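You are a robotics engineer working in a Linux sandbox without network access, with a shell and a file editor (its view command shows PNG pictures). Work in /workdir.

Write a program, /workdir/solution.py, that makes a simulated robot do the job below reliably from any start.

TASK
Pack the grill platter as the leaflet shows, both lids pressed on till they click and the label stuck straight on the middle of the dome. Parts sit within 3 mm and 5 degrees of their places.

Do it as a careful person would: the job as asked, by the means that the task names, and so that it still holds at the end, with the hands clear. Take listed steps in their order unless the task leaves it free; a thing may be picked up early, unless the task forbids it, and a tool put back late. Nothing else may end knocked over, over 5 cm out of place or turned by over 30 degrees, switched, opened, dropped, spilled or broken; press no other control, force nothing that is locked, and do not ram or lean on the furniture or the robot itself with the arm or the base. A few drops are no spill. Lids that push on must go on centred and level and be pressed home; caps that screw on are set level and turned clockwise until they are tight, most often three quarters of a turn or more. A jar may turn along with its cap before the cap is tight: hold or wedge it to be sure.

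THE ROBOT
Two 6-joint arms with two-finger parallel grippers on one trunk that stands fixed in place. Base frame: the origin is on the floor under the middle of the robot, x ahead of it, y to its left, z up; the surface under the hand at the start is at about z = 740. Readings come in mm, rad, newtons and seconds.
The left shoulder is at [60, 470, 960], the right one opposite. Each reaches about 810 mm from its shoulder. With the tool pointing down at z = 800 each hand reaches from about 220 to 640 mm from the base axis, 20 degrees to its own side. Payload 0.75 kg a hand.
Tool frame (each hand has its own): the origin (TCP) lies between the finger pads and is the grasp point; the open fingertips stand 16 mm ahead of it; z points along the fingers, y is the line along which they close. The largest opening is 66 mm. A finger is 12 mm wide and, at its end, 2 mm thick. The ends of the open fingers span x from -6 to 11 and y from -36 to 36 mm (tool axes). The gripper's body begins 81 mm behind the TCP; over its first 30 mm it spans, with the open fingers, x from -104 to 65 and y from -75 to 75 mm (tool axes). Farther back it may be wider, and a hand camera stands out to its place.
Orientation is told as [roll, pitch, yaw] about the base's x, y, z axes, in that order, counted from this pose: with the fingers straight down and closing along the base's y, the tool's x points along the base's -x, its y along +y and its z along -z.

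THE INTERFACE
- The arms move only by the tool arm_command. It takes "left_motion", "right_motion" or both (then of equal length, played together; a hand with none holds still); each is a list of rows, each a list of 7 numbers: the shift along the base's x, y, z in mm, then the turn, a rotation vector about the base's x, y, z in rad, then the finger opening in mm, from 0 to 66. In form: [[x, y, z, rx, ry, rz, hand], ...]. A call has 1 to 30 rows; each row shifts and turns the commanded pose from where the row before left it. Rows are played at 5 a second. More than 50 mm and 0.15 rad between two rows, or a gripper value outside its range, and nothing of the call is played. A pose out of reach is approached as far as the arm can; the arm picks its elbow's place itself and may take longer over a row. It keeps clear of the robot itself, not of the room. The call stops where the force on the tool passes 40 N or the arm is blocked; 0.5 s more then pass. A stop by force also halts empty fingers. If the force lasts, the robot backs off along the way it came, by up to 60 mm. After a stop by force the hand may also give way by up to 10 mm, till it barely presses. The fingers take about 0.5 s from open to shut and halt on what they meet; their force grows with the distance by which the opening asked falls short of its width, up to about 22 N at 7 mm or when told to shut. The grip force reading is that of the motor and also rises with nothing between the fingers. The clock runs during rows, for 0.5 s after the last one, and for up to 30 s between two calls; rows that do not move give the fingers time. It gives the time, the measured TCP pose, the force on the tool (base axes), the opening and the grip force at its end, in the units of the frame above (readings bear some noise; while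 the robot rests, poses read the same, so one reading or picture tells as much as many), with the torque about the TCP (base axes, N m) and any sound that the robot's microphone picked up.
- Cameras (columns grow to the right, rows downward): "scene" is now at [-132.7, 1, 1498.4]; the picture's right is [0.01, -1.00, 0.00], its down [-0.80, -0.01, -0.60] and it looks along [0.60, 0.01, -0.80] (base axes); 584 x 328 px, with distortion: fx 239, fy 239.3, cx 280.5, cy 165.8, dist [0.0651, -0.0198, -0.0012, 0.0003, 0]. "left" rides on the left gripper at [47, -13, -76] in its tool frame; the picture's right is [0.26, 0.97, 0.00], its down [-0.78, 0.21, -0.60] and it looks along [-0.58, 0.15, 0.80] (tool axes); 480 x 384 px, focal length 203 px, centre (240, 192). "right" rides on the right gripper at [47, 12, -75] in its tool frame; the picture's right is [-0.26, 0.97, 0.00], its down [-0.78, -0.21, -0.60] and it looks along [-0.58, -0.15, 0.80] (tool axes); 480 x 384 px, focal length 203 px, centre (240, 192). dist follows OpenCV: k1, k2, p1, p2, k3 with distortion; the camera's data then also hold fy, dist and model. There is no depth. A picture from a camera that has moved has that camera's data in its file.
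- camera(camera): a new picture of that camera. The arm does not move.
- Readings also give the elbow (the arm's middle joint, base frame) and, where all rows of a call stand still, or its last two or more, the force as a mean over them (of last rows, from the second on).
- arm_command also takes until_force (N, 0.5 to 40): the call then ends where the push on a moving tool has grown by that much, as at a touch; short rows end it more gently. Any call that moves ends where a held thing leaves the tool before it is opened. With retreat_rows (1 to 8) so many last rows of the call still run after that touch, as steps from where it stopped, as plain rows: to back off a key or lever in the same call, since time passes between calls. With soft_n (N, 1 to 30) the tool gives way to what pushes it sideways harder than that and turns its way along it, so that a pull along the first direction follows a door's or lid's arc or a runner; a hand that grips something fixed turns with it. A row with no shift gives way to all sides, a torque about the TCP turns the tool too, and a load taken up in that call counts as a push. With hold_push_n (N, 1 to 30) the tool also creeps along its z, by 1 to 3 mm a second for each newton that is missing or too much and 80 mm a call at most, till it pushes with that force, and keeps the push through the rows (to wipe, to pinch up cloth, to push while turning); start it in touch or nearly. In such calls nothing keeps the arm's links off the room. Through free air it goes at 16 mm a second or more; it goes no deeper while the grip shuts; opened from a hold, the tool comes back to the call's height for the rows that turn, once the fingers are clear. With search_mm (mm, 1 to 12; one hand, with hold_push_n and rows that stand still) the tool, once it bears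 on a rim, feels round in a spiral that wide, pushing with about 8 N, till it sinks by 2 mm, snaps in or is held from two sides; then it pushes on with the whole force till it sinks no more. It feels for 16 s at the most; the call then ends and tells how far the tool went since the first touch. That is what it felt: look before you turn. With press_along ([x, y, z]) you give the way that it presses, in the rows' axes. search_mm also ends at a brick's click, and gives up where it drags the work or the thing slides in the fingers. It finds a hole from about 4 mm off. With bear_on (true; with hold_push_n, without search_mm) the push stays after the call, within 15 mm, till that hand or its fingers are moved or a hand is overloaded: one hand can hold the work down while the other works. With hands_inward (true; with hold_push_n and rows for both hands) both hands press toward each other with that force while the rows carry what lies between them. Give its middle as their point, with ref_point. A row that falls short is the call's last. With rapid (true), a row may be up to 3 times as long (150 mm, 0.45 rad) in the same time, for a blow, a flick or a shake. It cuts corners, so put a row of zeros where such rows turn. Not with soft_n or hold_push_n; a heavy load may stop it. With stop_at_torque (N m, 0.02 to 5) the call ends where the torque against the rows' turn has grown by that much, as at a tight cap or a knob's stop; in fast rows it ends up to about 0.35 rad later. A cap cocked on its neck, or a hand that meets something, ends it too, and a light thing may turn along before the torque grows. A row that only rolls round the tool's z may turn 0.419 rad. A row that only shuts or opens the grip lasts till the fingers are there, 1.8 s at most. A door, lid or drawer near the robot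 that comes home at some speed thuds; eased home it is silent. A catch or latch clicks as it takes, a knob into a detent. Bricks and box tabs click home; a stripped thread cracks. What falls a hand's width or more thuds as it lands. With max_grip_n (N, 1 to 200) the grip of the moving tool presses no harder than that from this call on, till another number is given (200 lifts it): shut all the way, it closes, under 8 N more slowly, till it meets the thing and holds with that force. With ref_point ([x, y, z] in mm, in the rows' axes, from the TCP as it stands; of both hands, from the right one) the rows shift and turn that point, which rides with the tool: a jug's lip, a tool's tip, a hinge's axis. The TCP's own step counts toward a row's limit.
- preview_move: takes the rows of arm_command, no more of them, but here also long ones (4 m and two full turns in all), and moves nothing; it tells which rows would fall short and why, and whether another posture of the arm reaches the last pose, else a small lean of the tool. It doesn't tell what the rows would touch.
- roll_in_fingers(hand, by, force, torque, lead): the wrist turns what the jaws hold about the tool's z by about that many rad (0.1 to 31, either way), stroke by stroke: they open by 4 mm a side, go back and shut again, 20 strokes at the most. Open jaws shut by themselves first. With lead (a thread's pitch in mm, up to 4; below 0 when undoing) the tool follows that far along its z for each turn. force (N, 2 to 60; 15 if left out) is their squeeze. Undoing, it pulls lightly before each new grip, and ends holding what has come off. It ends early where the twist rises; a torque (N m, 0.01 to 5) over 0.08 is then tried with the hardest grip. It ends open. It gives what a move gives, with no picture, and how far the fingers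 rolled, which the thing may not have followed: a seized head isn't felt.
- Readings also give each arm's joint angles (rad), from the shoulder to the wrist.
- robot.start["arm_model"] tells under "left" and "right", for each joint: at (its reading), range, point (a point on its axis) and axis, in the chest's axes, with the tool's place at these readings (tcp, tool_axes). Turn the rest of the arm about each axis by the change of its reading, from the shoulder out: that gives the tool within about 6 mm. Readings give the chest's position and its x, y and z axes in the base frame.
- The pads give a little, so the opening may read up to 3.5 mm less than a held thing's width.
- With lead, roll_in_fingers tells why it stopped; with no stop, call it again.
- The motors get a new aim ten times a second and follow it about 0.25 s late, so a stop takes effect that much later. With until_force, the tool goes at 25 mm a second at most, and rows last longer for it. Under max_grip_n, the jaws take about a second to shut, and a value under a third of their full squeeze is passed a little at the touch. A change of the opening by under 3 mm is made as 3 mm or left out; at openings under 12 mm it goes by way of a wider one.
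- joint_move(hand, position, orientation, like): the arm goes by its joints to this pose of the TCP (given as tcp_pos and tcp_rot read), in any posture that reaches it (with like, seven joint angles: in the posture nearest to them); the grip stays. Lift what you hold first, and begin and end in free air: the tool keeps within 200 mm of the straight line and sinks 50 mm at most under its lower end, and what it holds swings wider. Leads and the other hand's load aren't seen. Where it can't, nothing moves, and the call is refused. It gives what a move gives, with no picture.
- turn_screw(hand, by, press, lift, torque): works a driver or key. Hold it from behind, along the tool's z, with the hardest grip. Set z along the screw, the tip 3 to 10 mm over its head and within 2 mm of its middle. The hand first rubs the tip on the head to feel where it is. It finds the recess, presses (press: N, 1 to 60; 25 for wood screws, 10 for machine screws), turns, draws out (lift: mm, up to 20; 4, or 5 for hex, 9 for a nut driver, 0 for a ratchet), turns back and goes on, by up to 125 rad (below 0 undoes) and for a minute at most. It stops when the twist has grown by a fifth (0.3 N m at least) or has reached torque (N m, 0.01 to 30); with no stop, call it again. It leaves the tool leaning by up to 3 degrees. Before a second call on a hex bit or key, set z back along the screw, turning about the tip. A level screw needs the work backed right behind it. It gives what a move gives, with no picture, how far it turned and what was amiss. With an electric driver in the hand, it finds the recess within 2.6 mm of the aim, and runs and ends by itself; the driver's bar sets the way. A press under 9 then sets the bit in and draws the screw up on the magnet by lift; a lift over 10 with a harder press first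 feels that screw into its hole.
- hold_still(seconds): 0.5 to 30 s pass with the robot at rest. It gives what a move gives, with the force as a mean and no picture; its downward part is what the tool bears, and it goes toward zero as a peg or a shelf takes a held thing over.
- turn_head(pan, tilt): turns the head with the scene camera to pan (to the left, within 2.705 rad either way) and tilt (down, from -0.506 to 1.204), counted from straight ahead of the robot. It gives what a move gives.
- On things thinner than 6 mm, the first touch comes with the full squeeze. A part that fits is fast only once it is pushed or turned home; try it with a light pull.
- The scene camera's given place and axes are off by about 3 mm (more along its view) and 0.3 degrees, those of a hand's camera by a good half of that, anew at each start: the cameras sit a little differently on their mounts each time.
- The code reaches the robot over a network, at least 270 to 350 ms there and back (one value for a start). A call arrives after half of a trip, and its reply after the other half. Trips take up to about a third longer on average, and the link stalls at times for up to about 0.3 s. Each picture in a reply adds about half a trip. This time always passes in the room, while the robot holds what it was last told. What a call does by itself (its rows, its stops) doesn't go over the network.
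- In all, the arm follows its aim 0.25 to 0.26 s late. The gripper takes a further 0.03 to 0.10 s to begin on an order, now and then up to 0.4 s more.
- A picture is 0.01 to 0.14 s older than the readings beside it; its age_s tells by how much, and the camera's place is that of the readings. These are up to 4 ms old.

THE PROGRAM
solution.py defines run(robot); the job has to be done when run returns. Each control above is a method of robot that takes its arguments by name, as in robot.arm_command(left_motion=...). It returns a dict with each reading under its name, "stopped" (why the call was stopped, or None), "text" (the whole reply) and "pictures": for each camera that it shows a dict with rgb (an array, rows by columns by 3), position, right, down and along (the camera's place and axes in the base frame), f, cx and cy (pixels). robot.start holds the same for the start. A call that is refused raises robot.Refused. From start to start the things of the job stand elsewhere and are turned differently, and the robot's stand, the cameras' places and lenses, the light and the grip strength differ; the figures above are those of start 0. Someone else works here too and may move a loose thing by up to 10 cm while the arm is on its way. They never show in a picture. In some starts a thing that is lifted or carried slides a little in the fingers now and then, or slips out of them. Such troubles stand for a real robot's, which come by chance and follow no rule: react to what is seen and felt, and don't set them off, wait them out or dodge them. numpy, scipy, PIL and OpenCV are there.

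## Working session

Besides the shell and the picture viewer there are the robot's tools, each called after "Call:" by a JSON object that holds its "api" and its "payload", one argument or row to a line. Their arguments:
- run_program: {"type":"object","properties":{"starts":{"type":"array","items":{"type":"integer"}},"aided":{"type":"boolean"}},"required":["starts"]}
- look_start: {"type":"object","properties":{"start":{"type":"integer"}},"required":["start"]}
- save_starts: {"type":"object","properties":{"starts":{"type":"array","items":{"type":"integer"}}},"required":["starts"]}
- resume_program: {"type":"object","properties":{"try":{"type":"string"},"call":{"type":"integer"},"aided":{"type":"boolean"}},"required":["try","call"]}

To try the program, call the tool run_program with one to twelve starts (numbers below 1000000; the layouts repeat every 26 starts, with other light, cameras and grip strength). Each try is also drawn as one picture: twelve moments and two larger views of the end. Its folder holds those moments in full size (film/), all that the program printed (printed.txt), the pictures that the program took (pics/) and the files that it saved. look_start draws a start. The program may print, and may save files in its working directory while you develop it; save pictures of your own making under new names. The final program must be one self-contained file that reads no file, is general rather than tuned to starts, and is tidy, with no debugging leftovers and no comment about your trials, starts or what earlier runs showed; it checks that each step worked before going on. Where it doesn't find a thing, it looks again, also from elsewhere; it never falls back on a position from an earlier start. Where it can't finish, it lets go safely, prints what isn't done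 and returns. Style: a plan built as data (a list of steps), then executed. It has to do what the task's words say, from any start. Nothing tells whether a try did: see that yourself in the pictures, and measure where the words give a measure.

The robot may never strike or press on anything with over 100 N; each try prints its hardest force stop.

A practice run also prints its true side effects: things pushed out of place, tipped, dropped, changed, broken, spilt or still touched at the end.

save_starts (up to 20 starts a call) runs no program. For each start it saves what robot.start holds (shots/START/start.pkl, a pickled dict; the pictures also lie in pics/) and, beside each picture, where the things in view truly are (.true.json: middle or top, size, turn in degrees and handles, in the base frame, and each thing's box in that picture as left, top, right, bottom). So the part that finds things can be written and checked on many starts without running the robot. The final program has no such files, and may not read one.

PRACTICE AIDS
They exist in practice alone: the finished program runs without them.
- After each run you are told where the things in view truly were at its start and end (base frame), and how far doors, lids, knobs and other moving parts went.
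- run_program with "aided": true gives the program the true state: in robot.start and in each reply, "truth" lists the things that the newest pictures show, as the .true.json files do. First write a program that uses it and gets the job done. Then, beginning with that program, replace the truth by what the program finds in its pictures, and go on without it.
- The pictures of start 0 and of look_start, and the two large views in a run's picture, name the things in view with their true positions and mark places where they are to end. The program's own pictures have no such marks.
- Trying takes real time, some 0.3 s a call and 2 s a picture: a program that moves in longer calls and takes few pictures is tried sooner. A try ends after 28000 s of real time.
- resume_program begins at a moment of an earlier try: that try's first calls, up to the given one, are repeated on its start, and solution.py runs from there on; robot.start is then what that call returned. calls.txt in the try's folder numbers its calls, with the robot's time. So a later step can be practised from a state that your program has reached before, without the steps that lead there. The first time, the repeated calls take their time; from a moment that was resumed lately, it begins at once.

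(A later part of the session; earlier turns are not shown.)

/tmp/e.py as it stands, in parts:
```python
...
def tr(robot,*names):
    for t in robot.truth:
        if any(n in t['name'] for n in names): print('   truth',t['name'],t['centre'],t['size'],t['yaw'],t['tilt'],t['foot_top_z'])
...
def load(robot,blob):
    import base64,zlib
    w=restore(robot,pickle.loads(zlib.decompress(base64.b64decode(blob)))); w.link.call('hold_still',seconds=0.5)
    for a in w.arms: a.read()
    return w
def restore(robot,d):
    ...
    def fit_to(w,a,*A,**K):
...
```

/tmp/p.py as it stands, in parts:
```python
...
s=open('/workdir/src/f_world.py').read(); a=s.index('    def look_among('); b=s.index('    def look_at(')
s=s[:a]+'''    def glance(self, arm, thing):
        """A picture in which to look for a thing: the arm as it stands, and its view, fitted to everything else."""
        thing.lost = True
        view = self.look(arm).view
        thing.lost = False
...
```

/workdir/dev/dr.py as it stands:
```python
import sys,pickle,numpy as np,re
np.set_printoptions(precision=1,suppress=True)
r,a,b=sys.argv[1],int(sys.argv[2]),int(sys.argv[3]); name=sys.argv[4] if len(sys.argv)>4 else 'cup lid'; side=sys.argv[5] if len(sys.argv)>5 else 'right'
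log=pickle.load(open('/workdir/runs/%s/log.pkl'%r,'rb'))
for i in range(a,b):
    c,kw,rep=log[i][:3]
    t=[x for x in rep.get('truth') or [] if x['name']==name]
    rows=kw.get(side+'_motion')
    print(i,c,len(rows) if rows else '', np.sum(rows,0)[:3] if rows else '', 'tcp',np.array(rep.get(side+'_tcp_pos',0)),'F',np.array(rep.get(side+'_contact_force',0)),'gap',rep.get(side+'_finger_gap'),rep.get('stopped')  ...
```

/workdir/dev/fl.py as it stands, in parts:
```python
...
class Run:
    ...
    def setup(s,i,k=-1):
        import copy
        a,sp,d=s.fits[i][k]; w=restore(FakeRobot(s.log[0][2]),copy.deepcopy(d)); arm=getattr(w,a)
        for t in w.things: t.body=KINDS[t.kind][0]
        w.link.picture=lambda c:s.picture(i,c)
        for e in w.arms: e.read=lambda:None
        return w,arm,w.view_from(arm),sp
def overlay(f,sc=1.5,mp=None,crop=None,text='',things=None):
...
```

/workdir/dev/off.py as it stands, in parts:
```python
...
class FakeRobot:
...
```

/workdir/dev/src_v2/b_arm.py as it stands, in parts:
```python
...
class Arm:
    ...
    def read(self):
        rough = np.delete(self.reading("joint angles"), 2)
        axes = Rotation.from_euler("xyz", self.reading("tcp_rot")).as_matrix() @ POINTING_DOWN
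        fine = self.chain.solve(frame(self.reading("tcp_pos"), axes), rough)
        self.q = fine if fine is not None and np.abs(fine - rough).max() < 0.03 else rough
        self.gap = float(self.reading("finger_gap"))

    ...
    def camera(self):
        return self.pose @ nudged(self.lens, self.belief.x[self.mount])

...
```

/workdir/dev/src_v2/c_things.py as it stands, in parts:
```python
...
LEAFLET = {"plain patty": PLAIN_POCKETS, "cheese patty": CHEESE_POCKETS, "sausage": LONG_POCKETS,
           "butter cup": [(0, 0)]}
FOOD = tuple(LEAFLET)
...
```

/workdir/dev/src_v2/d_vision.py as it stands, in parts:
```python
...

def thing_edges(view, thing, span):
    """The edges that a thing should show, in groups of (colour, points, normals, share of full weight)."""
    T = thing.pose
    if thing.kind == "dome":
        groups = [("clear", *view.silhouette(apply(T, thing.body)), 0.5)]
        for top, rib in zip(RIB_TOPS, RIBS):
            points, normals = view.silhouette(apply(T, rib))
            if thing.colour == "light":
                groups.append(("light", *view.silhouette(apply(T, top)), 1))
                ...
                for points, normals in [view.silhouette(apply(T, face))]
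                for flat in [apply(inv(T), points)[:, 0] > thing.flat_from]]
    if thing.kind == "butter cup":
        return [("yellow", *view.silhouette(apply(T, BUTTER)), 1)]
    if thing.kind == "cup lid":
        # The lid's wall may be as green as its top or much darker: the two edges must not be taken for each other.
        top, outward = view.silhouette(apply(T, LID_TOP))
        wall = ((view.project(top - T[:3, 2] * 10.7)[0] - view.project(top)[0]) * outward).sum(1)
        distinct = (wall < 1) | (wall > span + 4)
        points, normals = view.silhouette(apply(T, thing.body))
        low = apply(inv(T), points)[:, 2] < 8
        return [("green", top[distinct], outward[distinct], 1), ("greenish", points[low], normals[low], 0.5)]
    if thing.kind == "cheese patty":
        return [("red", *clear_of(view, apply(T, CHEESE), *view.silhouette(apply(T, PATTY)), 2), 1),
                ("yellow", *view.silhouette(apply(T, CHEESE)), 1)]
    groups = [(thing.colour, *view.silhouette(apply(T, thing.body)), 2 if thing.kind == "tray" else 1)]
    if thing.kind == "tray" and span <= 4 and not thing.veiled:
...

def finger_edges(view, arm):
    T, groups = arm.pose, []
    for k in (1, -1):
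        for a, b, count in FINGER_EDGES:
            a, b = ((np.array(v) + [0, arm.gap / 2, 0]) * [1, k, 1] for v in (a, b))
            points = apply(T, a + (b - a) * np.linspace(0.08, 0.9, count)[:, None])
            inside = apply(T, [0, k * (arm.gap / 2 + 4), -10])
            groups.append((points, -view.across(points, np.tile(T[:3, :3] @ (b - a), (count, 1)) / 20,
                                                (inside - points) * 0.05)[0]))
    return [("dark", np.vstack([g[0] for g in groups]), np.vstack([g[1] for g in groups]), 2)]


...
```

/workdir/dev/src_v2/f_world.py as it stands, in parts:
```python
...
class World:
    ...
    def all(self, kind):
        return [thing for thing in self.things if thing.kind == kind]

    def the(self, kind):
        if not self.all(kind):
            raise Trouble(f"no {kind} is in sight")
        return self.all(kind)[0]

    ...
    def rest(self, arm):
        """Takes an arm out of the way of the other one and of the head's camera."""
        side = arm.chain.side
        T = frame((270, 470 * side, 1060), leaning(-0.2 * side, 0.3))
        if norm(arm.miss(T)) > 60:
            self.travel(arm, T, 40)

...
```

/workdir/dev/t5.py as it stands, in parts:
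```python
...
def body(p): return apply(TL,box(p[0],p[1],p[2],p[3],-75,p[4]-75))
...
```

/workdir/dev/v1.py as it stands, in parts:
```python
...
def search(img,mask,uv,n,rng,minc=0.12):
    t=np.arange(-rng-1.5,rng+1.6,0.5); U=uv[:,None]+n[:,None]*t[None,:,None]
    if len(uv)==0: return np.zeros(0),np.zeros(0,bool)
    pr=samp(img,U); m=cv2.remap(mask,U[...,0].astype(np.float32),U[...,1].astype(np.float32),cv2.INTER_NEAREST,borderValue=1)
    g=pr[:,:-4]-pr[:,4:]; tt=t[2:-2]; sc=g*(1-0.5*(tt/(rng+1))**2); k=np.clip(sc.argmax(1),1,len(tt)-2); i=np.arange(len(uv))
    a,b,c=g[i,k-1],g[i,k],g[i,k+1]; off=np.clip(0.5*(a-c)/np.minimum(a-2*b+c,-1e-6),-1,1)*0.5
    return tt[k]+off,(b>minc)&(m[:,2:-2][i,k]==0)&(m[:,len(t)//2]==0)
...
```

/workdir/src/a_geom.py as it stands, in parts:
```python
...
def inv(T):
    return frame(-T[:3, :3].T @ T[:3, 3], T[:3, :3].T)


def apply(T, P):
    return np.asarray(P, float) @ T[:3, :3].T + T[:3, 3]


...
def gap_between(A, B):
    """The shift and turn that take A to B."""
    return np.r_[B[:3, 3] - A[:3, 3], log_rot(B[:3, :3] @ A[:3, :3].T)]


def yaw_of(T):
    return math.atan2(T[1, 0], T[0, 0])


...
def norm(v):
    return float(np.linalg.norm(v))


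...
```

```bash
cd /workdir; python3 dev/dr.py 055_start113 284 303; echo; python3 dev/dr.py 055_start113 417 436; echo;  python3 dev/dr.py 055_start111 270 284; for r in runs/0[234]*; do grep -s -A8 -e DRAG $r/trace.txt | grep -e DRAG -e went | tr '\n' ' ' | sed -e 's/truth[^D]*//g' -e 's/  */ /g' | awk -v r=$r '/tilt 4[47]|tilt 5/{print r, $0}' | cut -c1-250; done
```

```text
284 arm_command 6 [-4.2 18.7 -6.9] tcp [614.1 -26.7 820.9] F [-1.9 -1.4 -0.3] gap 0.0   
285 camera   tcp 0 F 0 gap None  [([626.0, -21.0, 745.0], 0)] 
286 arm_command 10 [ -2.2   0.9 -39.3] tcp [611.5 -27.1 781.9] F [-0.3 -0.4 -0.7] gap 0.0   
287 arm_command 6 [-1.8 -0.2 -7.8] tcp [609.4 -27.7 774.5] F [ 1.5  1.7 -0.3] gap 0.0   
288 arm_command 8 [ -3.4  -3.9 -23.4] tcp [610.  -29.  768.6] F [-5.8 -5.2  5.3] gap 0.0   
289 arm_command 12 [-28.    4.7  18.2] tcp [576.8 -31.9 758.7] F [ 2.8  2.9 -1.8] gap 0.0   
290 arm_command 9 [-1.8 -5.7 18. ] tcp [574.5 -33.8 781. ] F [ 2.1  2.6 -1.6] gap 0.0   
291 camera   tcp 0 F 0 gap None  [([626.0, -21.0, 745.0], 0)] 
292 arm_command 9 [34.   5.5 -3.5] tcp [610.  -30.8 780.6] F [-4.1 -3.9  1.1] gap 0.0   
293 arm_command 7 [-0.5  1.7 -7. ] tcp [609.5 -25.7 776.6] F [ 0.   0.4 -0.3] gap 0.0   
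294 arm_command 6 [-0.4 -0.6 -0.9] tcp [609.1 -27.1 774.2] F [ 1.4  0.9 -0.7] gap 0.0   
295 arm_command 9 [ -4.5  -4.2 -25.3] tcp [609.5 -29.  768.5] F [-5.5 -6.2  5.6] gap 0.0   
296 arm_command 12 [-28.2   5.5  19.5] tcp [574.7 -31.3 758.3] F [ 0.4  1.5 -2.5] gap 0.0   
297 arm_command 9 [-2.8 -5.2 18.3] tcp [573.4 -31.3 783.8] F [ 2.   2.6 -1.5] gap 0.0   
298 camera   tcp 0 F 0 gap None  [([626.0, -21.0, 745.0], 0)] 
299 arm_command 9 [35.9  4.5 -4.4] tcp [609.8 -27.4 779.7] F [ 1.2  1.4 -1.5] gap 0.0   
300 arm_command 6 [-0.2  0.4 -6.9] tcp [609.8 -26.1 775.5] F [ 3.4  3.3 -0.9] gap 0.0   
301 arm_command 9 [ -5.   -4.9 -26.4] tcp [608.6 -28.3 768.5] F [-0.3  0.3  3.8] gap 0.0   
302 arm_command 12 [-28.1   5.2  19.9] tcp [574.4 -30.8 758.2] F [ 3.6  3.3 -2.8] gap 0.0   

417 arm_command 10 [  1.2   0.6 -40.2] tcp [607.7 -26.4 779.6] F [-3.7 -3.9 -0.3] gap 0.0   
418 arm_command 6 [-0.7 -0.3 -6.9] tcp [607.6 -25.7 774.7] F [-5.3 -4.   0. ] gap 0.0   
419 arm_command 9 [ -3.8  -4.5 -26.3] tcp [608.1 -27.  768.7] F [-5.7 -5.8  4.9] gap 0.0   
420 arm_command 12 [-27.8   4.8  21.1] tcp [577.5 -28.1 770. ] F [-0.5 -1.5 -0.7] gap 0.0   
421 arm_command 9 [ 0.3 -2.5 29.5] tcp [577.1 -27.4 800.8] F [-0.4 -0.3  0.6] gap 0.0   
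422 camera   tcp 0 F 0 gap None  [([597.0, -24.0, 745.0], 0)] 
423 arm_command 8 [  3.2  -0.5 -19.4] tcp [580.5 -30.9 779.2] F [ 0.4 -0.8 -0.3] gap 0.0   
424 arm_command 7 [-0.4  1.  -6.5] tcp [580.7 -28.3 772.3] F [ 3.1  3.5 -2.6] gap 0.0   
425 arm_command 8 [ -4.3  -4.2 -23.1] tcp [579.7 -28.6 769. ] F [-2.2 -2.2  2.6] gap 0.0   
426 arm_command 12 [-28.    5.9  19. ] tcp [549.  -28.2 769.6] F [ 0.3  0.9 -1.1] gap 0.0   
427 arm_command 9 [-0.  -1.3 29. ] tcp [550.3 -27.7 799.9] F [ 1.3  1.  -0.6] gap 0.0   
428 camera   tcp 0 F 0 gap None  [([568.0, -24.0, 745.0], 0)] 
429 arm_command 8 [  1.4  -1.1 -18.6] tcp [549.2 -28.6 781.6] F [0.6 2.7 0.2] gap 0.0   
430 arm_command 7 [ 0.2 -0.2 -7.2] tcp [550.1 -28.6 775.8] F [ 2.1  1.6 -0.9] gap 0.0   
431 arm_command 8 [ -4.1  -5.2 -23.4] tcp [548.8 -30.5 768.6] F [-2.6 -3.   4.2] gap 0.0   
432 arm_command 12 [-27.9   8.9  18.1] tcp [517.6 -27.2 768.8] F [0.4 0.6 1.5] gap 0.0   
433 arm_command 9 [-1.5 -2.1 28.2] tcp [517.6 -27.8 800.2] F [1.5 1.9 0.3] gap 0.0   
434 camera   tcp 0 F 0 gap None  [([538.0, -20.0, 745.0], 0)] 
435 arm_command 30 [-253.8 -443.1  243.6] tcp [ 269.4 -465.1 1060.8] F [4.  0.7 1.4] gap 0.0   

270 arm_command 6 [-1.2 12.7 -8.1] tcp [583.3 -13.1 813. ] F [ 4.5  4.3 -0.6] gap 0.0   
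271 camera   tcp 0 F 0 gap None  [([595.0, -6.0, 745.0], 0)] 
272 arm_command 10 [ -1.4  -0.3 -37.1] tcp [579.5 -14.7 776.5] F [-0.7  0.6  0.4] gap 0.0   
273 arm_command 7 [ 0.4  0.5 -6.5] tcp [580.2 -13.5 770.8] F [-1.2 -1.1 -0.1] gap 0.0   
274 arm_command 9 [ -4.9  -5.1 -24.7] tcp [580.7 -15.9 766.6] F [-6.  -5.   5.4] gap 0.0   
275 arm_command 12 [-26.7   5.6  20.3] tcp [550.  -14.1 766.9] F [ 4.4  4.4 -0.9] gap 0.0   
276 arm_command 9 [ 0.5 -1.6 28.9] tcp [550.1 -16.3 791. ] F [ 1.1  2.  -0.5] gap 0.0   
277 camera   tcp 0 F 0 gap None  [([565.0, -5.0, 745.0], 0)] 
278 arm_command 9 [  2.2   2.5 -17. ] tcp [555.  -15.  780.4] F [-1.3 -1.2  0. ] gap 0.0   
279 arm_command 7 [-1.   1.2 -7.4] tcp [551.4 -12.8 770.9] F [-2.2 -2.  -1.7] gap 0.0   
280 arm_command 9 [ -5.5  -5.1 -25.1] tcp [552.4 -14.8 766.7] F [-3.6 -5.3  5.9] gap 0.0   
281 arm_command 12 [-26.8   5.8  20.4] tcp [518.8 -12.6 766.8] F [-0.7 -0.9  0.9] gap 0.0   
282 arm_command 9 [-1.7 -0.9 28.9] tcp [518.5 -13.7 794.8] F [-1.1 -0.3 -0.7] gap 0.0   
283 camera   tcp 0 F 0 gap None  [([531.0, -3.0, 745.0], 0)] 
runs/035_start6 289 DRAG right [632.0 -57.8 740.0] [-68.9 57.9 0.0] tilt 47 312 DRAG right [621.8 -63.7 740.0] [-68.9 57.9 0.0] tilt 44 
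runs/037_start9 290 DRAG right [625.5 -20.6 740.0] [-90.0 0.0 0.0] tilt 47 324 DRAG right [624.0 -21.3 739.9] [-90.0 0.0 0.0] tilt 44 
runs/040_start3 298 DRAG right [623.2 -28.7 740.0] [-90.0 0.0 0.0] tilt 44 
runs/040_start6 269 DRAG right [630.0 -58.8 740.0] [-68.9 57.9 0.0] tilt 47 303 DRAG right [606.5 -46.8 739.9] [-68.9 57.9 0.0] tilt 41 
runs/041_start35 263 DRAG right [624.6 -20.9 740.0] [-90.0 0.0 0.0] tilt 47 297 DRAG right [623.5 -21.6 739.9] [-90.0 0.0 0.0] tilt 44 
runs/042_start58 345 DRAG right [630.5 -57.6 740.0] [-68.9 57.9 0.0] tilt 47 380 DRAG right [610.9 -44.9 739.9] [-68.9 57.9 0.0] tilt 41 
runs/044_start107 329 DRAG right [621.5 -28.0 740.0] [-90.0 0.0 0.0] tilt 44 
```

```bash
cd /workdir; cat > dev/dr2.py <<'E'
import sys,pickle,glob,re,numpy as np
from scipy.spatial.transform import Rotation as Ro
np.set_printoptions(precision=2,suppress=True)
out=[]
for r in sorted(glob.glob('/workdir/runs/0[345]*')):
    try: tr=open(r+'/trace.txt').read()
    except: continue
    ms=list(re.finditer(r'^(\d+) DRAG (\w+) \[([^\]]*)\] \[([^\]]*)\] tilt (\d+)',tr,re.M))
    if not ms: continue
    log=pickle.load(open(r+'/log.pkl','rb'))
    for m in ms:
        if abs(np.linalg.norm([float(v) for v in m[4].split()]))<30: continue
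        side=m[2]; rest=tr[m.end():]; rest=rest[:re.search(r'went|TROUBLE|\Z',rest).start()]
        P=[int(x) for x in re.findall(r'^\s+(\d+) press',rest,re.M)]; rat=[]
        def lid(i,d):
            while True:
                if log[i][0]=='camera':
                    t=[x for x in log[i][2].get('truth') or [] if x['name']=='cup lid']
                    if t: return np.array(t[0]['centre'][:2])
                i+=d
        try:
            for p in P:
                a,b=log[p][2],log[p+1][2]; tip=np.array(b[side+'_tcp_pos'])-a[side+'_tcp_pos']; rat.append(np.linalg.norm(lid(p,1)-lid(p,-1))/np.linalg.norm(tip[:2]))
        except IndexError: continue
        if not P: continue
        R=Ro.from_euler('xyz',log[P[0]][2][side+'_tcp_rot']).as_matrix()@np.diag([-1,1,-1])
        out.append((int(m[5]),r.split('/')[-1],side[0],R[2],np.array(rat)))
for o in sorted(out,key=lambda o:o[0]):
    if o[0]>=37: print(*o)
print(len(out),'min ratio under 37:',min(o[4].min() for o in out if o[0]<37))
E
python3 dev/dr2.py
```

```text
37 030_start0 l [-0.59 -0.04 -0.8 ] [0.29]
37 037_start15 r [-0.58 -0.02 -0.81] [0.86 0.88 0.92]
37 038_start15 r [-0.58 -0.03 -0.81] [0.94 0.95 0.98]
37 038_start16 r [-0.62  0.03 -0.78] [0.9  0.93 0.89]
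37 038_start8 r [ 0.04  0.6  -0.8 ] [0.96 0.98 0.92]
37 039_start18 r [-0.62 -0.02 -0.79] [0.92 0.95 0.91]
37 039_start8 r [ 0.04  0.6  -0.8 ] [1.01 0.99 0.99]
37 040_start25 r [-0.5  -0.32 -0.8 ] [0.94 0.96 0.96]
37 040_start5 r [-0.58  0.01 -0.82] [0.88 0.96 0.96]
37 041_start25 r [-0.51 -0.32 -0.8 ] [0.99 0.95 1.  ]
37 041_start36 r [-0.55 -0.26 -0.79] [0.92 0.98 0.94]
37 041_start37 r [ 0.03  0.61 -0.79] [0.96 0.89 0.97]
37 041_start41 r [-0.58 -0.03 -0.82] [0.94 0.94 0.92]
37 041_start42 r [-0.54 -0.28 -0.79] [0.95 0.92 0.93]
37 041_start45 r [-0.57 -0.04 -0.82] [0.95 0.91 0.92]
37 041_start46 r [-0.59  0.   -0.81] [0.98 0.91 0.92]
37 044_start103 r [-0.51 -0.32 -0.8 ] [0.93 0.96 0.94]
37 044_start109 r [-0.58  0.01 -0.81] [0.99 0.95 0.97]
37 055_start112 r [ 0.04  0.6  -0.8 ] [0.94 0.94 0.97]
37 055_start119 r [-0.57 -0.03 -0.82] [0.98 0.91 0.93]
37 055_start120 r [-0.55 -0.28 -0.79] [0.96 0.93 0.94]
41 030_start0 l [-0.65 -0.04 -0.76] [0.28]
41 035_start1 r [-0.64 -0.02 -0.76] [0.98 0.96 0.95]
41 035_start2 r [-0.66  0.04 -0.75] [0.9  0.92 0.89]
41 037_start10 r [-0.6  -0.29 -0.75] [1.04 0.98 1.02]
41 038_start7 r [-0.57 -0.29 -0.77] [0.98 1.   1.01]
41 040_start0 l [-0.65 -0.03 -0.76] [0.89 0.96 0.93]
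41 040_start1 r [-0.65 -0.03 -0.76] [0.93 0.92 0.9 ]
41 040_start2 r [-0.66  0.05 -0.75] [0.92 0.95 0.91]
41 040_start23 r [-0.01  0.64 -0.77] [1.   1.   0.96]
41 040_start6 r [-0.56 -0.31 -0.77] [0.96 0.92 0.88]
41 041_start33 r [-0.57 -0.29 -0.77] [0.99 0.95 1.  ]
41 041_start38 r [-0.52 -0.39 -0.76] [0.96 1.04 0.98]
41 042_start53 r [-0.65 -0.02 -0.76] [0.95 0.98 0.93]
41 042_start58 r [-0.57 -0.3  -0.77] [0.95 0.96 0.9 ]
41 044_start101 r [-0.01  0.64 -0.77] [1.03 0.98 0.98]
41 055_start111 r [-0.57 -0.29 -0.77] [0.98 1.01 0.99]
41 055_start114 r [-0.59 -0.29 -0.75] [0.95 0.96 0.94]
41 055_start116 l [-0.64 -0.02 -0.77] [0.95 0.98 0.97]
44 035_start6 r [-0.59 -0.32 -0.74] [1.03 0.96 0.95]
44 037_start9 r [-0.6  -0.34 -0.73] [0.96 0.99 0.93]
44 040_start3 r [-0.52 -0.41 -0.75] [1.04 1.04 1.03]
44 041_start35 r [-0.6  -0.33 -0.73] [0.91 0.98 0.94]
44 044_start107 r [-0.52 -0.41 -0.75] [1.04 1.04 1.05]
44 055_start113 r [-0.6  -0.33 -0.73] [0.89 0.94 0.96]
47 035_start6 r [-0.62 -0.34 -0.71] [0.04 0.22]
47 037_start9 r [-0.63 -0.36 -0.69] [0. 0. 0. 0. 0.]
47 040_start6 r [-0.63 -0.35 -0.7 ] [0.15 0.19 0.22 0.   0.22]
47 041_start35 r [-0.63 -0.35 -0.69] [0.03 0.   0.   0.03 0.  ]
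47 042_start58 r [-0.62 -0.34 -0.7 ] [0.3  0.03 0.17 0.39 0.  ]
47 055_start110 r [-0.63 -0.34 -0.7 ] [0.24 0.29 0.27 0.92]
47 055_start113 r [-0.63 -0.35 -0.69] [0. 0. 0. 0. 0.]
47 055_start113 r [-0.63 -0.35 -0.69] [0.   0.   0.   0.   0.03]
47 055_start113 r [-0.63 -0.35 -0.69] [0. 0. 0. 0. 0.]
47 055_start113 r [-0.63 -0.35 -0.69] [0.   0.   0.   0.   0.03]
63 min ratio under 37: 0.2603619070216767
```

```bash
cd /workdir; export OMP_NUM_THREADS=1 OPENBLAS_NUM_THREADS=1; cat dev/fl.py | head -30; cat > dev/t30.py <<'E'
exec(open('/workdir/dev/fl.py').read())
import glob
for d in sorted(glob.glob('/workdir/runs/%s*'%sys.argv[1])):
    n=d.split('/')[-1]
    try: st=pickle.load(open(d+'/state14.pkl','rb'))
    except: continue
    log=pickle.load(open(d+'/log.pkl','rb')); w=restore(FakeRobot(log[0][2]),st); tray=w.the('tray'); o=[]
    for k in FOOD:
        o.append(' '.join('%.1f'%min(norm(apply(inv(tray.pose),t.place)[:2]-p) for p in LEAFLET[k]) for t in w.all(k)))
    print(n,' | '.join(o),'tray yaw %.2f'%np.degrees(yaw_of(tray.pose)))
E
python3 dev/t30.py 055; grep -v -e ' look ' -e ' ease ' runs/055_start112/trace.txt | grep -B6 -A12 TROUBLE | cut -c1-170 | head -40
```

```text
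# library: re-fit recorded looks with the current source
import sys,os
exec(open('/workdir/dev/off.py').read()); exec(open('/workdir/dev/w1.py').read())
class Run:
    def __init__(s,name):
        s.dir=name if '/' in name else sorted(glob.glob('/workdir/runs/%s*'%name))[0]; s.log=pickle.load(open(s.dir+'/log.pkl','rb')); s.fits={}
        files=sorted(glob.glob(s.dir+'/pics/*.png')); n={c:[f for f in files if f.endswith(c+'.png')] for c in('scene','left','right')}; s.pics={}
        for i,(nm,kw,rep) in list(enumerate(s.log))[::-1]:
            for c in rep.get('pictures',{}):
                if n[c]: s.pics[i,c]=n[c].pop()
        if os.path.exists(s.dir+'/fits.pkl'):
            f=open(s.dir+'/fits.pkl','rb')
            while True:
                try: a,sp,d=pickle.load(f)
                except EOFError: break
                s.fits.setdefault(d['at'],[]).append((a,sp,d))
    def picture(s,i,c): return dict(s.log[i][2]['pictures'][c],rgb=cv2.imread(s.pics[i,c])[...,::-1].copy())
    def truth(s,i): return {(KN.get(t['name'],t['name']),k):t for k,t in enumerate(s.log[i][2].get('truth') or [])}
    def setup(s,i,k=-1):
        import copy
        a,sp,d=s.fits[i][k]; w=restore(FakeRobot(s.log[0][2]),copy.deepcopy(d)); arm=getattr(w,a)
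        for t in w.things: t.body=KINDS[t.kind][0]
        w.link.picture=lambda c:s.picture(i,c)
        for e in w.arms: e.read=lambda:None
        return w,arm,w.view_from(arm),sp
def overlay(f,sc=1.5,mp=None,crop=None,text='',things=None):
    v=f.view; im=(255*np.clip(v.rgb[...,::-1]/255.,0,1)**.8).astype(np.uint8)
    if mp: m=v.maps[mp]; im=np.repeat((255*(m-m.min())/(m.max()-m.min())).astype(np.uint8)[...,None],3,2)
    im=cv2.resize(im,None,fx=sc,fy=sc,interpolation=cv2.INTER_CUBIC)
    def dot(uv,c):
055_start111 0.4 0.5 0.5 | 1.7 1.6 1.2 | 1.0 0.5 1.1 1.4 | 0.2 tray yaw -90.05
055_start112 1.7 0.3 1.1 | 0.4 0.8 1.3 | 0.2 0.2 0.9 0.9 | 0.7 tray yaw -93.51
055_start113 0.6 2.1 0.2 | 2.0 1.5 1.7 | 1.2 0.6 0.5 0.7 | 0.9 tray yaw -89.89
055_start114 0.2 0.9 1.0 | 1.1 1.5 1.4 | 0.2 0.8 0.8 1.0 | 1.4 tray yaw -89.74
055_start115 1.2 0.6 1.7 | 1.6 0.9 2.3 | 0.6 1.6 1.0 1.0 | 0.6 tray yaw -90.25
055_start116 1.1 1.7 1.5 | 1.8 1.1 1.1 | 0.5 0.8 1.7 1.0 | 0.6 tray yaw -91.09
055_start117 0.2 1.8 1.7 | 1.4 1.0 1.6 | 0.7 1.4 0.2 0.3 | 1.5 tray yaw -91.10
055_start118 0.4 1.1 0.2 | 1.2 0.2 0.7 | 1.9 0.3 1.1 0.9 | 0.6 tray yaw -91.73
055_start119 1.9 0.5 2.7 | 1.3 0.9 0.9 | 0.6 1.6 0.6 0.9 | 1.0 tray yaw -95.86
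055_start120 1.4 1.4 0.2 | 1.1 1.2 1.2 | 0.7 0.8 0.5 0.7 | 1.0 tray yaw -93.41
055_start121 1.6 0.8 1.8 | 1.9 1.2 0.5 | 1.1 1.4 0.3 0.5 | 1.0 tray yaw -88.53
15 PICK left plain patty [317.3 -74.1 748.0] tilt 15 stretch 0.908
   held gap 48.6 [  0.6   0.2   0.7] [ -0.3  -1.0   0.1] truth [ -3.1  -0.8] z[774.0, 792.0] yaw -91 tilt 1
35 SET plain patty off [  1.0  -1.7   0.0] truth [ -7.5   2.2] z[744.0, 762.0] yaw -94 tilt 0 | tray truth [ -6.4   0.1] 
35 STEP 2 pack a plain patty t 100.3
35 PICK left plain patty [314.0 -156.6 748.0] tilt 37 stretch 0.917
   held gap 47.6 [ -1.4  -0.3   0.5] [  0.2  -0.2   0.1] truth [ -3.1  -0.6] z[776.0, 794.0] yaw -92 tilt 0
TROUBLE the tray isn't where it should be
   53 found tray [502.8 216.0 740.0] 88 truth [ -1.8  -2.0] z[740.0, 766.0] yaw -93 tilt 0
   53 found butter cup [564.4 -25.8 740.0] 0 truth [-11.4   0.8] z[740.0, 772.0] yaw -84 tilt 0
59 PICK left plain patty [313.3 -157.6 748.0] tilt 37 stretch 0.919
   held gap 48.6 [  0.0  -0.1   0.6] [ -0.1  -0.6   0.0] truth [ -3.3  -0.4] z[784.0, 803.0] yaw -93 tilt 0
80 SET plain patty off [ -0.6   0.8   0.0] truth [ -4.6  -0.1] z[744.0, 762.0] yaw 86 tilt 0 | tray truth [ -4.1   0.6] 
80 STEP 3 pack a plain patty t 219.3
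80 PICK right plain patty [311.4 -240.8 748.0] tilt 0 stretch 0.562
   held gap 48.4 [  0.9   0.2   0.0] [ -1.1  -0.7  -0.3] truth [ -2.1   0.4] z[779.0, 797.0] yaw -92 tilt 1
106 SET plain patty off [  1.1   0.1  -0.0] truth [ -4.0   0.9] z[748.0, 766.0] yaw 86 tilt 0 | tray truth [ -5.4   1.9] 
106 PICK left plain patty [299.0 -74.9 748.0] tilt 15 stretch 0.897
   held gap 48.9 [  0.0  -0.0   0.4] [ -0.3  -0.5   0.1] truth [ -3.6  -0.9] z[778.0, 797.0] yaw 86 tilt 0
127 SET plain patty off [ -0.7  -0.3   0.0] truth [ -4.6   1.5] z[744.0, 762.0] yaw 85 tilt 0 | tray truth [ -5.1   1.4] 
```

```bash
cd /workdir; export OMP_NUM_THREADS=1 OPENBLAS_NUM_THREADS=1; awk '/^35 STEP 2/{f=1} /^59 PICK/{f=0} f' runs/055_start112/trace.txt | cut -c1-230; python3 - <<'E'
import pickle,numpy as np
log=pickle.load(open('/workdir/runs/055_start112/log.pkl','rb'))
for i,(c,kw,r) in enumerate(log):
    if r.get('stopped'): print(i,c,r['stopped'],r['left_tcp_pos'],r['left_contact_force'],r['right_contact_force'])
E
grep -e ' press ' runs/055_start112/trace.txt | cut -c1-100 | sed -n 4,22p
```

```text
35 STEP 2 pack a plain patty t 100.3
35 PICK left plain patty [314.0 -156.6 748.0] tilt 37 stretch 0.917
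  37 look l [ -0.1   0.4  -0.9] [  0.1  -0.0  -0.0] 
  39 look l [  0.2  -0.3  -0.5] [ -0.1  -0.1   0.0] 
    40 ease [ -1.3  -0.1 -24.9] -> [ -0.4   0.4  -2.5] 0.7deg
    41 ease [ -0.4   0.4  -2.5] -> [ -0.4  -0.5  -0.2] 0.9deg
  44 look l [  0.0  -0.2  -0.2] [ -0.0  -0.1  -0.0] pla70/74
  44 look l [  0.1  -0.2  -0.2] [ -0.0  -0.0   0.0] pla69/73
   held gap 47.6 [ -1.4  -0.3   0.5] [  0.2  -0.2   0.1] truth [ -3.1  -0.6] z[776.0, 794.0] yaw -92 tilt 0
  48 look l [ -3.0   1.4  -1.9] [  0.6   0.8  -0.2] tra65/174 pla73/73 sau35/60 dom90/160
  48 look l [ -3.0   1.4  -1.9] [  0.6   0.8  -0.2] tra61/173 pla73/73 sau35/61 dom91/161
TROUBLE the tray isn't where it should be
   53 found tray [502.8 216.0 740.0] 88 truth [ -1.8  -2.0] z[740.0, 766.0] yaw -93 tilt 0
   53 found butter cup [564.4 -25.8 740.0] 0 truth [-11.4   0.8] z[740.0, 772.0] yaw -84 tilt 0
375 arm_command stopped in row 5 (left hand): the force on the tool passed its limit at 41 N (the readings are from after the stop); the commanded pose is now the measured one [505.4, 212.0, 800.3] [-2.0, 0.7, 4.7] [0.0, 0.0, -0.7]
    368 press 2 miss [ -0.8   0.1  -4.1] F [ -5.3   3.7   5.2] clicks 0 
    369 press 5 miss [ -0.6   0.2  -4.1] F [ -0.5  -1.2  14.0] clicks 0 
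    370 press 8 miss [ -0.4   0.3  -4.0] F [ -5.7   3.2  18.0] clicks 0 
    371 press 11 miss [ -0.2   0.4  -3.9] F [  0.7  -0.6  24.5] clicks 0 
    372 press 14 miss [  0.1   0.3  -3.7] F [ -4.9   2.9  23.9] clicks 0 
    373 press 17 miss [ -0.2   0.4  -3.5] F [ -2.9   2.1  30.9] clicks 0 
    374 press 20 miss [  0.0   0.2  -3.6] F [ -6.4   3.1  31.2] clicks 0 
    375 press 23 miss [  0.8   0.0  -3.6] F [ -2.0   0.7   4.7] clicks 0 stopped in row 5 (left hand
    402 press 2 miss [  0.3  -0.8   0.9] F [ -1.9   1.7   2.0] clicks 0 
    403 press 5 miss [  1.0  -1.0   1.9] F [ -4.3   1.9   8.6] clicks 0 
    404 press 8 miss [  1.0  -1.0   2.1] F [ -3.3   2.2  14.6] clicks 0 
    405 press 11 miss [  1.1  -1.0   2.2] F [ -0.4   0.4  18.2] clicks 0 
    406 press 14 miss [  1.0  -1.1   3.0] F [  0.0  -0.1  20.7] clicks 1 
    448 press 2 miss [  1.0  -0.8  -0.2] F [ -1.4   1.7   1.8] clicks 1 
    449 press 5 miss [  1.4  -1.0   1.5] F [ -4.6   3.0   8.4] clicks 1 
    450 press 8 miss [  1.4  -0.8   1.6] F [ -2.9   2.7  13.7] clicks 1 
    451 press 11 miss [  1.3  -0.9   1.6] F [ -3.0   1.6  16.0] clicks 1 
    452 press 14 miss [  1.1  -1.3   2.7] F [ -1.0   0.6  19.9] clicks 2 
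    520 press 0.5 miss [ -0.2   0.1  -4.9] F [ -1.6   0.7   1.8] clicks 2 
```

```bash
cd /workdir; export OMP_NUM_THREADS=1 OPENBLAS_NUM_THREADS=1; awk '/^33[0-9] PICK|^34[0-9] PICK/{f=1} /^    368 press/{f=0} f' runs/055_start112/trace.txt | cut -c1-200 | tail -24; grep -e '^3[789][0-9] ' -e '^40[0-9] ' runs/055_start112/trace.txt | cut -c1-160; for r in runs/0[345]*; do awk '/STEP 12/{f=1} /STEP 13/{f=0} f' $r/trace.txt 2>/dev/null | grep -e ' press 2 ' -e ' press 5 ' -e 'clicks 1' | sed -e 's/.*press \([0-9]*\) miss \[ *[-0-9.]* *[-0-9.]* *\([-0-9.]*\)\].*clicks \(.\).*/\1:\2\/\3/' | tr '\n' ' ' | awk -v r=${r#runs/} 'NF>3{print r,$0} NF==3{print $2 > "/tmp/z5.txt" ; system("cat /tmp/z5.txt >> /tmp/z5all.txt")}'; done; sed -e 's/5://' -e 's/\/.*//' /tmp/z5all.txt | sort -n | tr '\n' ' '; rm /tmp/z5all.txt
```

```text
339 PICK left cup lid [534.0  -7.4 739.9] tilt 32 stretch 0.930
  344 look l [  0.9   0.2   0.5] [  0.1  -0.1  -0.2] tra47/49 cup130/132
  346 look l [  0.0   0.2  -0.3] [ -0.0   0.2   0.2] tra20/52 che5/26 cup120/140
    347 ease [ -0.4  -1.9 -17.1] -> [ -1.1  -0.9  -0.4] 0.2deg
  350 look l [  0.1   0.6   0.4] [  0.2  -0.1  -0.1] tra48/50 che9/32 cup68/131
   held gap 55.4 [  1.4  -0.9   4.1] [ -0.4  -9.7  -0.1] truth [ -1.4  -1.8] z[772.0, 783.0] yaw -104 tilt 0
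  352 look l [  0.6   0.1   0.6] [ -0.1  -0.1   0.2] tra204/227 cup68/128
  352 look l [  0.6   0.0   0.5] [ -0.1  -0.1   0.2] tra207/228 cup72/131
  354 look l [  0.2   0.0   0.1] [ -0.0  -0.0   0.1] tra152/165 cup66/129
  354 look l [  0.2   0.0   0.1] [ -0.0  -0.0   0.1] tra152/166 cup70/131
    355 ease [ -1.3   1.4   0.0] -> [ -0.3   0.3   0.6] 0.5deg
    356 ease [ -0.3   0.3 -12.3] -> [ -1.0   1.6  -2.4] 0.7deg
    357 ease [ -1.0   1.6  -2.4] -> [ -1.1   2.1  -1.9] 0.8deg
    358 ease [ -1.1   2.1  -1.9] -> [ -0.7   1.2  -1.7] 0.7deg
    359 ease [ -0.7   1.2  -1.7] -> [ -0.7   0.6  -0.3] 1.1deg
  362 look l [  0.1   0.2   0.1] [  0.0  -0.1  -0.0] tra221/236 cup73/125
362 SET cup lid off [  1.7  -2.1   0.6] truth [ -3.9  -0.3] z[763.0, 792.0] yaw -118 tilt 13 | tray truth [ -5.7   0.9] 
362 PRESS_HOME t 899.3
  364 look l [  0.9   0.4   0.4] [ -0.2  -0.1   0.1] tra332/339 cup54/72
  366 look l [  0.1  -0.2   0.2] [  0.1   0.0  -0.0] tra228/238 cup46/74
    367 ease [  0.5  -0.4  -6.3] -> [ -0.3  -0.1  -1.4] 0.4deg
376 PICK left cup lid [509.5 208.6 767.7] tilt 0 stretch 0.866
396 SET cup lid off [ -0.9   1.3   1.2] truth [ -4.9  -0.0] z[769.0, 780.0] yaw -118 tilt 0 | tray truth [ -6.3   0.8] 
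396 PRESS_HOME t 966.8
407 STEP 13 check the packing t 990.4
030_start0 2:0.6/0 2:-0.2/0 2:-1.8/0 5:-1.4/0 14:-0.3/1 
055_start112 2:-4.1/0 5:-4.1/0 2:0.9/0 5:1.9/0 14:3.0/1 
-1.7 -1.7 -1.6 -1.2 -0.2 -0.0 0.4 0.4 0.5 0.5 0.5 0.6 0.6 0.8 0.9 0.9 0.9 0.9 0.9 0.9 1.0 1.0 1.2 1.2 1.2 1.2 1.2 1.2 1.2 1.2 1.4 1.4 1.4 1.4 1.4 1.4 1.5 1.5 1.5 1.5 1.6 1.7 1.7 1.7 1.8 1.8 1.8 1.9 2.0 2.1 2.1 2.2 2.3 2.3 2.4 2.5 2.8 3.0 3.0 4.0 
```

```bash
cd /workdir; export OMP_NUM_THREADS=1 OPENBLAS_NUM_THREADS=1; sed -n 30,60p dev/fl.py; cat > dev/t31.py <<'E'
exec(open('/workdir/dev/fl.py').read())
r=Run(sys.argv[1]); ims=[]
for i in map(int,sys.argv[2:]):
    for k in range(len(r.fits[i]))[:2]:
        w,arm,view,sp=r.setup(i,k); b=arm.held and arm.held.local
        f=w.fit_to(arm,view,sp); print(i,k,sp,{t.kind:s for t,s in f.support.items() if s[1]},arm.held and gap_between(b,arm.held.local)*[1,1,1,57,57,57])
    ims.append(overlay(f,1.3,text=str(i)))
cv2.imwrite('/tmp/o.png',np.hstack(ims))
E
python3 dev/t31.py 055_start112 48 350
```

```text
    def dot(uv,c):
        for u in ((uv+.5)*sc-.5):
            if 0<=u[0]<im.shape[1]-2 and 0<=u[1]<im.shape[0]-2: im[int(u[1]+.5):int(u[1]+.5)+1+(sc>2),int(u[0]+.5):int(u[0]+.5)+1+(sc>2)]=c
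    for t in things or f.things:
        for g in thing_edges(v,t,2): uv,d=v.project(g[1]); dot(uv[d>15],(0,255,255))
        for local,n,px,sh,_ in f.measure(t,2)[0]: dot(px,(255,0,255))
    im=im[::-1,::-1].copy()
    if crop: x,y,w,h=[int(c*sc) for c in crop]; im=im[y:y+h,x:x+w].copy()
    cv2.putText(im,text,(3,14),0,.5,(0,255,255)); return im
48 0 (12, 7, 4, 2.5, 2) {'tray': (73, 179), 'plain patty': (73, 73), 'sausage': (34, 61), 'dome': (90, 162)} [ -0.1   0.1   1.0  -0.2  -1.6   0.2]
48 1 (12, 7, 4, 2.5, 2) {'tray': (62, 173), 'plain patty': (73, 73), 'sausage': (35, 61), 'dome': (91, 160)} [  0.0   0.0   0.3  -0.1  -0.5   0.1]
350 0 (12, 7, 4, 2.5, 2) {'tray': (52, 54), 'feeder': (39, 41), 'cheese patty': (8, 31), 'cup lid': (68, 131)} [ -1.4  -0.9   3.2  -0.3 -10.0  -0.0]
```

View /tmp/o.png

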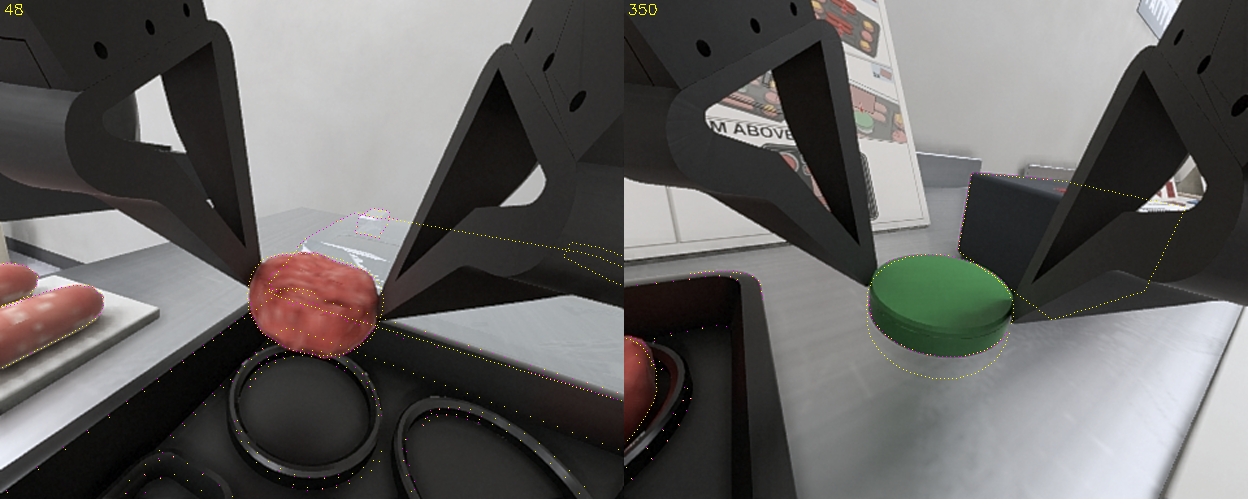

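```bash
cd /workdir; export OMP_NUM_THREADS=1 OPENBLAS_NUM_THREADS=1; nproc; cat dev/off.py | head -12; cat > dev/t32.py <<'E'
# lid fits of step 12 under two rules for the near top edge
exec(open('/workdir/dev/fl.py').read())
import inspect,multiprocessing as mp
src=open('/workdir/src/d_vision.py').read(); body=src[src.index('def thing_edges'):src.index('def finger_edges')]
rule=re.search(r'\(wall > [^)]*\)',body)[0] if 're' in globals() else None
import re
rule=re.search(r'\(wall > [^)]*\)',body)[0]
def job(d):
    r=Run(d); out=[]
    for i in sorted(r.fits):
        a,sp,s=r.fits[i][0]
        try: w,arm,view,sp=r.setup(i,0)
        except Exception as e: continue
        if not w.all('cup lid'): continue
        lid=w.the('cup lid')
        if lid.lost or lid.fixed_to or norm(lid.place-arm.camera[:3,3])>170 or lid.veiled: continue
        res=[]
        for ru in ('(wall > span + 4)','(wall > 2 * span + 3)'):
            exec(body.replace(rule,ru),globals())
            w,arm,view,sp=r.setup(i,0); lid=w.the('cup lid'); f=w.fit_to(arm,view,sp); a_,b_=f.support[lid]
            res.append((a_/max(b_,1),b_,apply(lid.pose,lid.body)))
        if res[0][1]>40: out.append((d.split('/')[-1],i,bool(lid.holder),res[0][0],res[1][0],np.linalg.norm(res[0][2]-res[1][2],axis=1).mean()))
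    return out
ds=[d for p in ('055','044','042','041') for d in sorted(glob.glob('/workdir/runs/%s*'%p))]
with mp.Pool(os.cpu_count()) as P: R=sum(P.map(job,ds,1),[])
print(len(R),'mean',np.mean([r[3] for r in R]),np.mean([r[4] for r in R]))
for r in R:
    if r[5]>0.7 or (r[2] and min(r[3:5])<0.7): print(r[0],r[1],r[2],'%.2f %.2f d %.1f'%r[3:])
E
time python3 dev/t32.py
```

```text
1
import pickle,glob,sys,time
for f in sorted(glob.glob('/workdir/src/[a-z]_*.py')): exec(compile(open(f).read(),f,'exec'))
np.set_printoptions(precision=1,suppress=True,linewidth=190,formatter={'float':lambda v:'%5.1f'%v})
KN={'platter tray':'tray','cheese-topped patty':'cheese patty','beef sausage':'sausage','clear dome lid':'dome','platter label':'label'}
def tpose(t): return frame([t['centre'][0],t['centre'][1],t['foot_top_z'][0]],rot_z(math.radians(t['yaw'])))
def sheet(ims,cols,fn='pics/m.png'):
    ims=list(ims);H=max(i.shape[0] for i in ims);W=max(i.shape[1] for i in ims)
    ims=[cv2.copyMakeBorder(i,0,H-i.shape[0],0,W-i.shape[1],0) for i in ims]
    while len(ims)%cols: ims.append(ims[0]*0)
    cv2.imwrite(fn,np.vstack([np.hstack(ims[r:r+cols]) for r in range(0,len(ims),cols)]))
def draw(view,Ps,sc=1.5,gamma=.7,rot=True,text=''):
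    im=(255*np.clip(view.rgb[...,::-1]/255.,0,1)**gamma).astype(np.uint8); im=cv2.resize(im,None,fx=sc,fy=sc,interpolation=cv2.INTER_CUBIC)
382 mean 0.7646073702920949 0.761227096765554
055_start111 302 True 0.69 0.69 d 0.0
055_start112 350 True 0.52 0.84 d 4.9
055_start112 352 True 0.53 0.50 d 0.2
055_start112 354 True 0.51 0.44 d 4.2
055_start112 362 False 0.58 0.74 d 4.4
055_start115 371 True 0.67 0.67 d 0.1
055_start117 384 True 0.70 0.70 d 0.3
055_start117 386 True 0.69 0.69 d 0.2
055_start117 388 True 0.69 0.69 d 0.0
055_start118 332 True 0.70 0.70 d 0.0
055_start118 334 True 0.66 0.66 d 0.0
055_start118 336 True 0.69 0.69 d 0.0
044_start107 345 False 0.40 0.26 d 1.2
042_start37 391 True 0.66 0.65 d 0.0
042_start53 424 False 0.33 0.37 d 8.5
042_start56 499 True 0.56 0.56 d 0.0
042_start56 501 True 0.68 0.68 d 0.0
041_start25 310 False 0.39 0.28 d 21.6
041_start25 327 False 0.84 0.87 d 1.2
041_start25 337 True 0.67 0.64 d 0.1
041_start33 327 True 0.63 0.63 d 0.0
041_start33 329 True 0.65 0.65 d 0.0
041_start33 331 True 0.69 0.69 d 0.0
041_start37 371 True 0.67 0.67 d 0.1
041_start37 373 True 0.67 0.67 d 0.0
041_start40 440 True 0.66 0.65 d 0.0
041_start41 390 False 0.47 0.18 d 20.7
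041_start45 293 False 0.52 0.08 d 22.4
real	2m48.571s
user	4m41.401s
sys	0m5.303s
```

```bash
cd /workdir; export OMP_NUM_THREADS=1 OPENBLAS_NUM_THREADS=1; grep -B14 -A6 TROUBLE runs/055_start119/trace.txt | cut -c1-170 | head -48; cat > dev/t33.py <<'E'
# where the tray moved (aided runs)
import sys,glob,pickle,re,numpy as np
for d in sorted(glob.glob('/workdir/runs/%s*'%sys.argv[1])):
    log=pickle.load(open(d+'/log.pkl','rb')); st=[(int(m[1]),int(m[2])) for m in re.finditer(r'^(\d+) STEP (\d+)',open(d+'/trace.txt').read(),re.M)]
    last=None; o=[]
    for i,(c,kw,r) in enumerate(log):
        t=[x for x in r.get('truth') or [] if x['name']=='platter tray']
        if t and c=='camera':
            p=np.array(t[0]['centre'][:2])
            if last is not None and np.linalg.norm(p-last)>2.5: o.append('%d(s%d):%s'%(i,[k for j,k in st if j<=i][-1],p-last))
            last=p
    print(d.split('/')[-1],*o)
E
python3 dev/t33.py 055
```

```text
   4 found sausage [323.2 208.2 748.0] 90 truth [  1.8   2.8] z[748.0, 771.0] yaw -90 tilt 0
   4 found butter cup [515.7 -51.2 740.0] 0 truth [ -1.7   0.2] z[740.0, 772.0] yaw -95 tilt 0
   4 found cup lid [597.6 -36.0 740.0] 0 truth [  0.4   1.0] z[740.0, 751.0] yaw -116 tilt 0
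   4 found dome [457.7 537.2 740.0] 182 truth [  6.3  -1.2] z[740.0, 802.0] yaw 2 tilt 0
  8 look l [ -0.3  -0.4  -0.3] [ -0.1  -0.0  -0.0] tra853/897 cup28/28
  13 look r [ -1.0   0.7   0.6] [ -0.0   0.1   0.0] tra566/645 dom11/13
15 STEP 1 pack a plain patty t 56.7
15 PICK left plain patty [311.0 -83.6 748.0] tilt 15 stretch 0.918
  18 look l [ -0.1  -1.4   0.4] [ -0.2  -0.1   0.4] cup38/38
  20 look l [ -0.5   0.0   0.1] [  0.0   0.0  -0.1] 
    21 ease [ -1.5   0.6 -22.9] -> [ -1.9   1.1   0.4] 0.9deg
    22 ease [ -1.9   1.1   0.0] -> [ -1.6   0.2  -0.6] 1.5deg
    23 ease [ -1.6   0.2   0.0] -> [ -2.3   1.7  -3.2] 1.6deg
    24 ease [ -2.3   1.7  -3.4] -> [ -3.3   3.1  -3.5] 1.6deg
TROUBLE the plain patty didn't come between the fingers
   31 found plain patty [309.4 -85.6 748.0] 0 truth [ -2.4   0.6] z[748.0, 766.0] yaw -93 tilt 0
  33 look r [  0.7   0.6   0.5] [  0.0   0.0   0.0] tra354/402 lab26/27 cup12/13
   33 found plain patty [311.8 -85.2 748.0] 30 truth [ -4.8   0.2] z[748.0, 766.0] yaw -93 tilt 0
  35 look r [  1.1   0.2  -0.0] [ -0.2  -0.1   0.1] tra551/629 dom111/133
   35 found plain patty [311.5 -84.8 748.0] 78 truth [ -4.5  -0.2] z[748.0, 766.0] yaw -93 tilt 0
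  36 look r [ -0.0  -0.0   0.0] [ -0.0   0.0  -0.0] tra548/629 dom112/133
--
  80 look l [ -0.1  -0.1  -0.0] [ -0.0   0.0  -0.0] tra149/200 pla66/74 dom76/137
  80 look l [ -0.1  -0.1  -0.0] [ -0.0   0.0  -0.0] tra150/201 pla65/74 dom75/137
    81 ease [ -1.6  -0.4   0.0] -> [  1.6  -0.1  -0.8] 0.4deg
    82 ease [  1.6  -0.1   0.0] -> [  0.2  -0.1   0.9] 0.4deg
    83 ease [  0.2  -0.1  -7.9] -> [ -0.7   1.5  -2.6] 0.7deg
    84 ease [ -0.7   1.5  -2.6] -> [ -1.8   1.3  -1.0] 1.1deg
    85 ease [ -1.8   1.3   0.0] -> [  0.0   0.1  -0.5] 0.6deg
    86 ease [  0.0   0.1  -1.5] -> [ -0.5  -0.4  -0.0] 0.9deg
  89 look l [  0.2   0.0   0.1] [  0.1   0.0  -0.1] tra151/177 dom148/173
89 SET plain patty off [ -0.1   0.8   0.0] truth [  0.0   0.2] z[744.0, 762.0] yaw 84 tilt 0 | tray truth [ -2.1  -0.4] 
89 STEP 3 pack a plain patty t 233.5
89 PICK right plain patty [303.5 -254.4 748.0] tilt 0 stretch 0.538
  94 look r [  2.7  -0.0  -0.3] [ -0.0  -0.5  -0.1] 
  96 look r [  0.5   0.0   0.0] [  0.0  -0.1  -0.1] pla0/93
TROUBLE the plain patty isn't where it should be
   103 found plain patty [327.1 -204.9 748.0] 0 truth [ -3.1  -0.1] z[748.0, 766.0] yaw -93 tilt 0
  105 look r [  1.4   0.4   0.1] [ -0.1   0.1   0.1] lab74/77 cup17/17
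   105 found plain patty [330.3 -204.6 748.0] 3 truth [ -6.3  -0.4] z[748.0, 766.0] yaw -93 tilt 0
  107 look r [  0.8   0.6   0.3] [ -0.1  -0.0   0.0] tra516/586 dom104/117
   107 found plain patty [329.2 -203.6 748.0] 69 truth [ -5.2  -1.4] z[748.0, 766.0] yaw -93 tilt 0
  108 look r [ -0.0  -0.0  -0.0] [ -0.0   0.0  -0.0] tra514/588 dom104/117
055_start110
055_start111 175(s7):[ 1. -3.]
055_start112
055_start113
055_start114
055_start115
055_start116
055_start117
055_start118
055_start119 581(s15):[5. 2.] 588(s15):[3. 5.]
055_start120
055_start121
```

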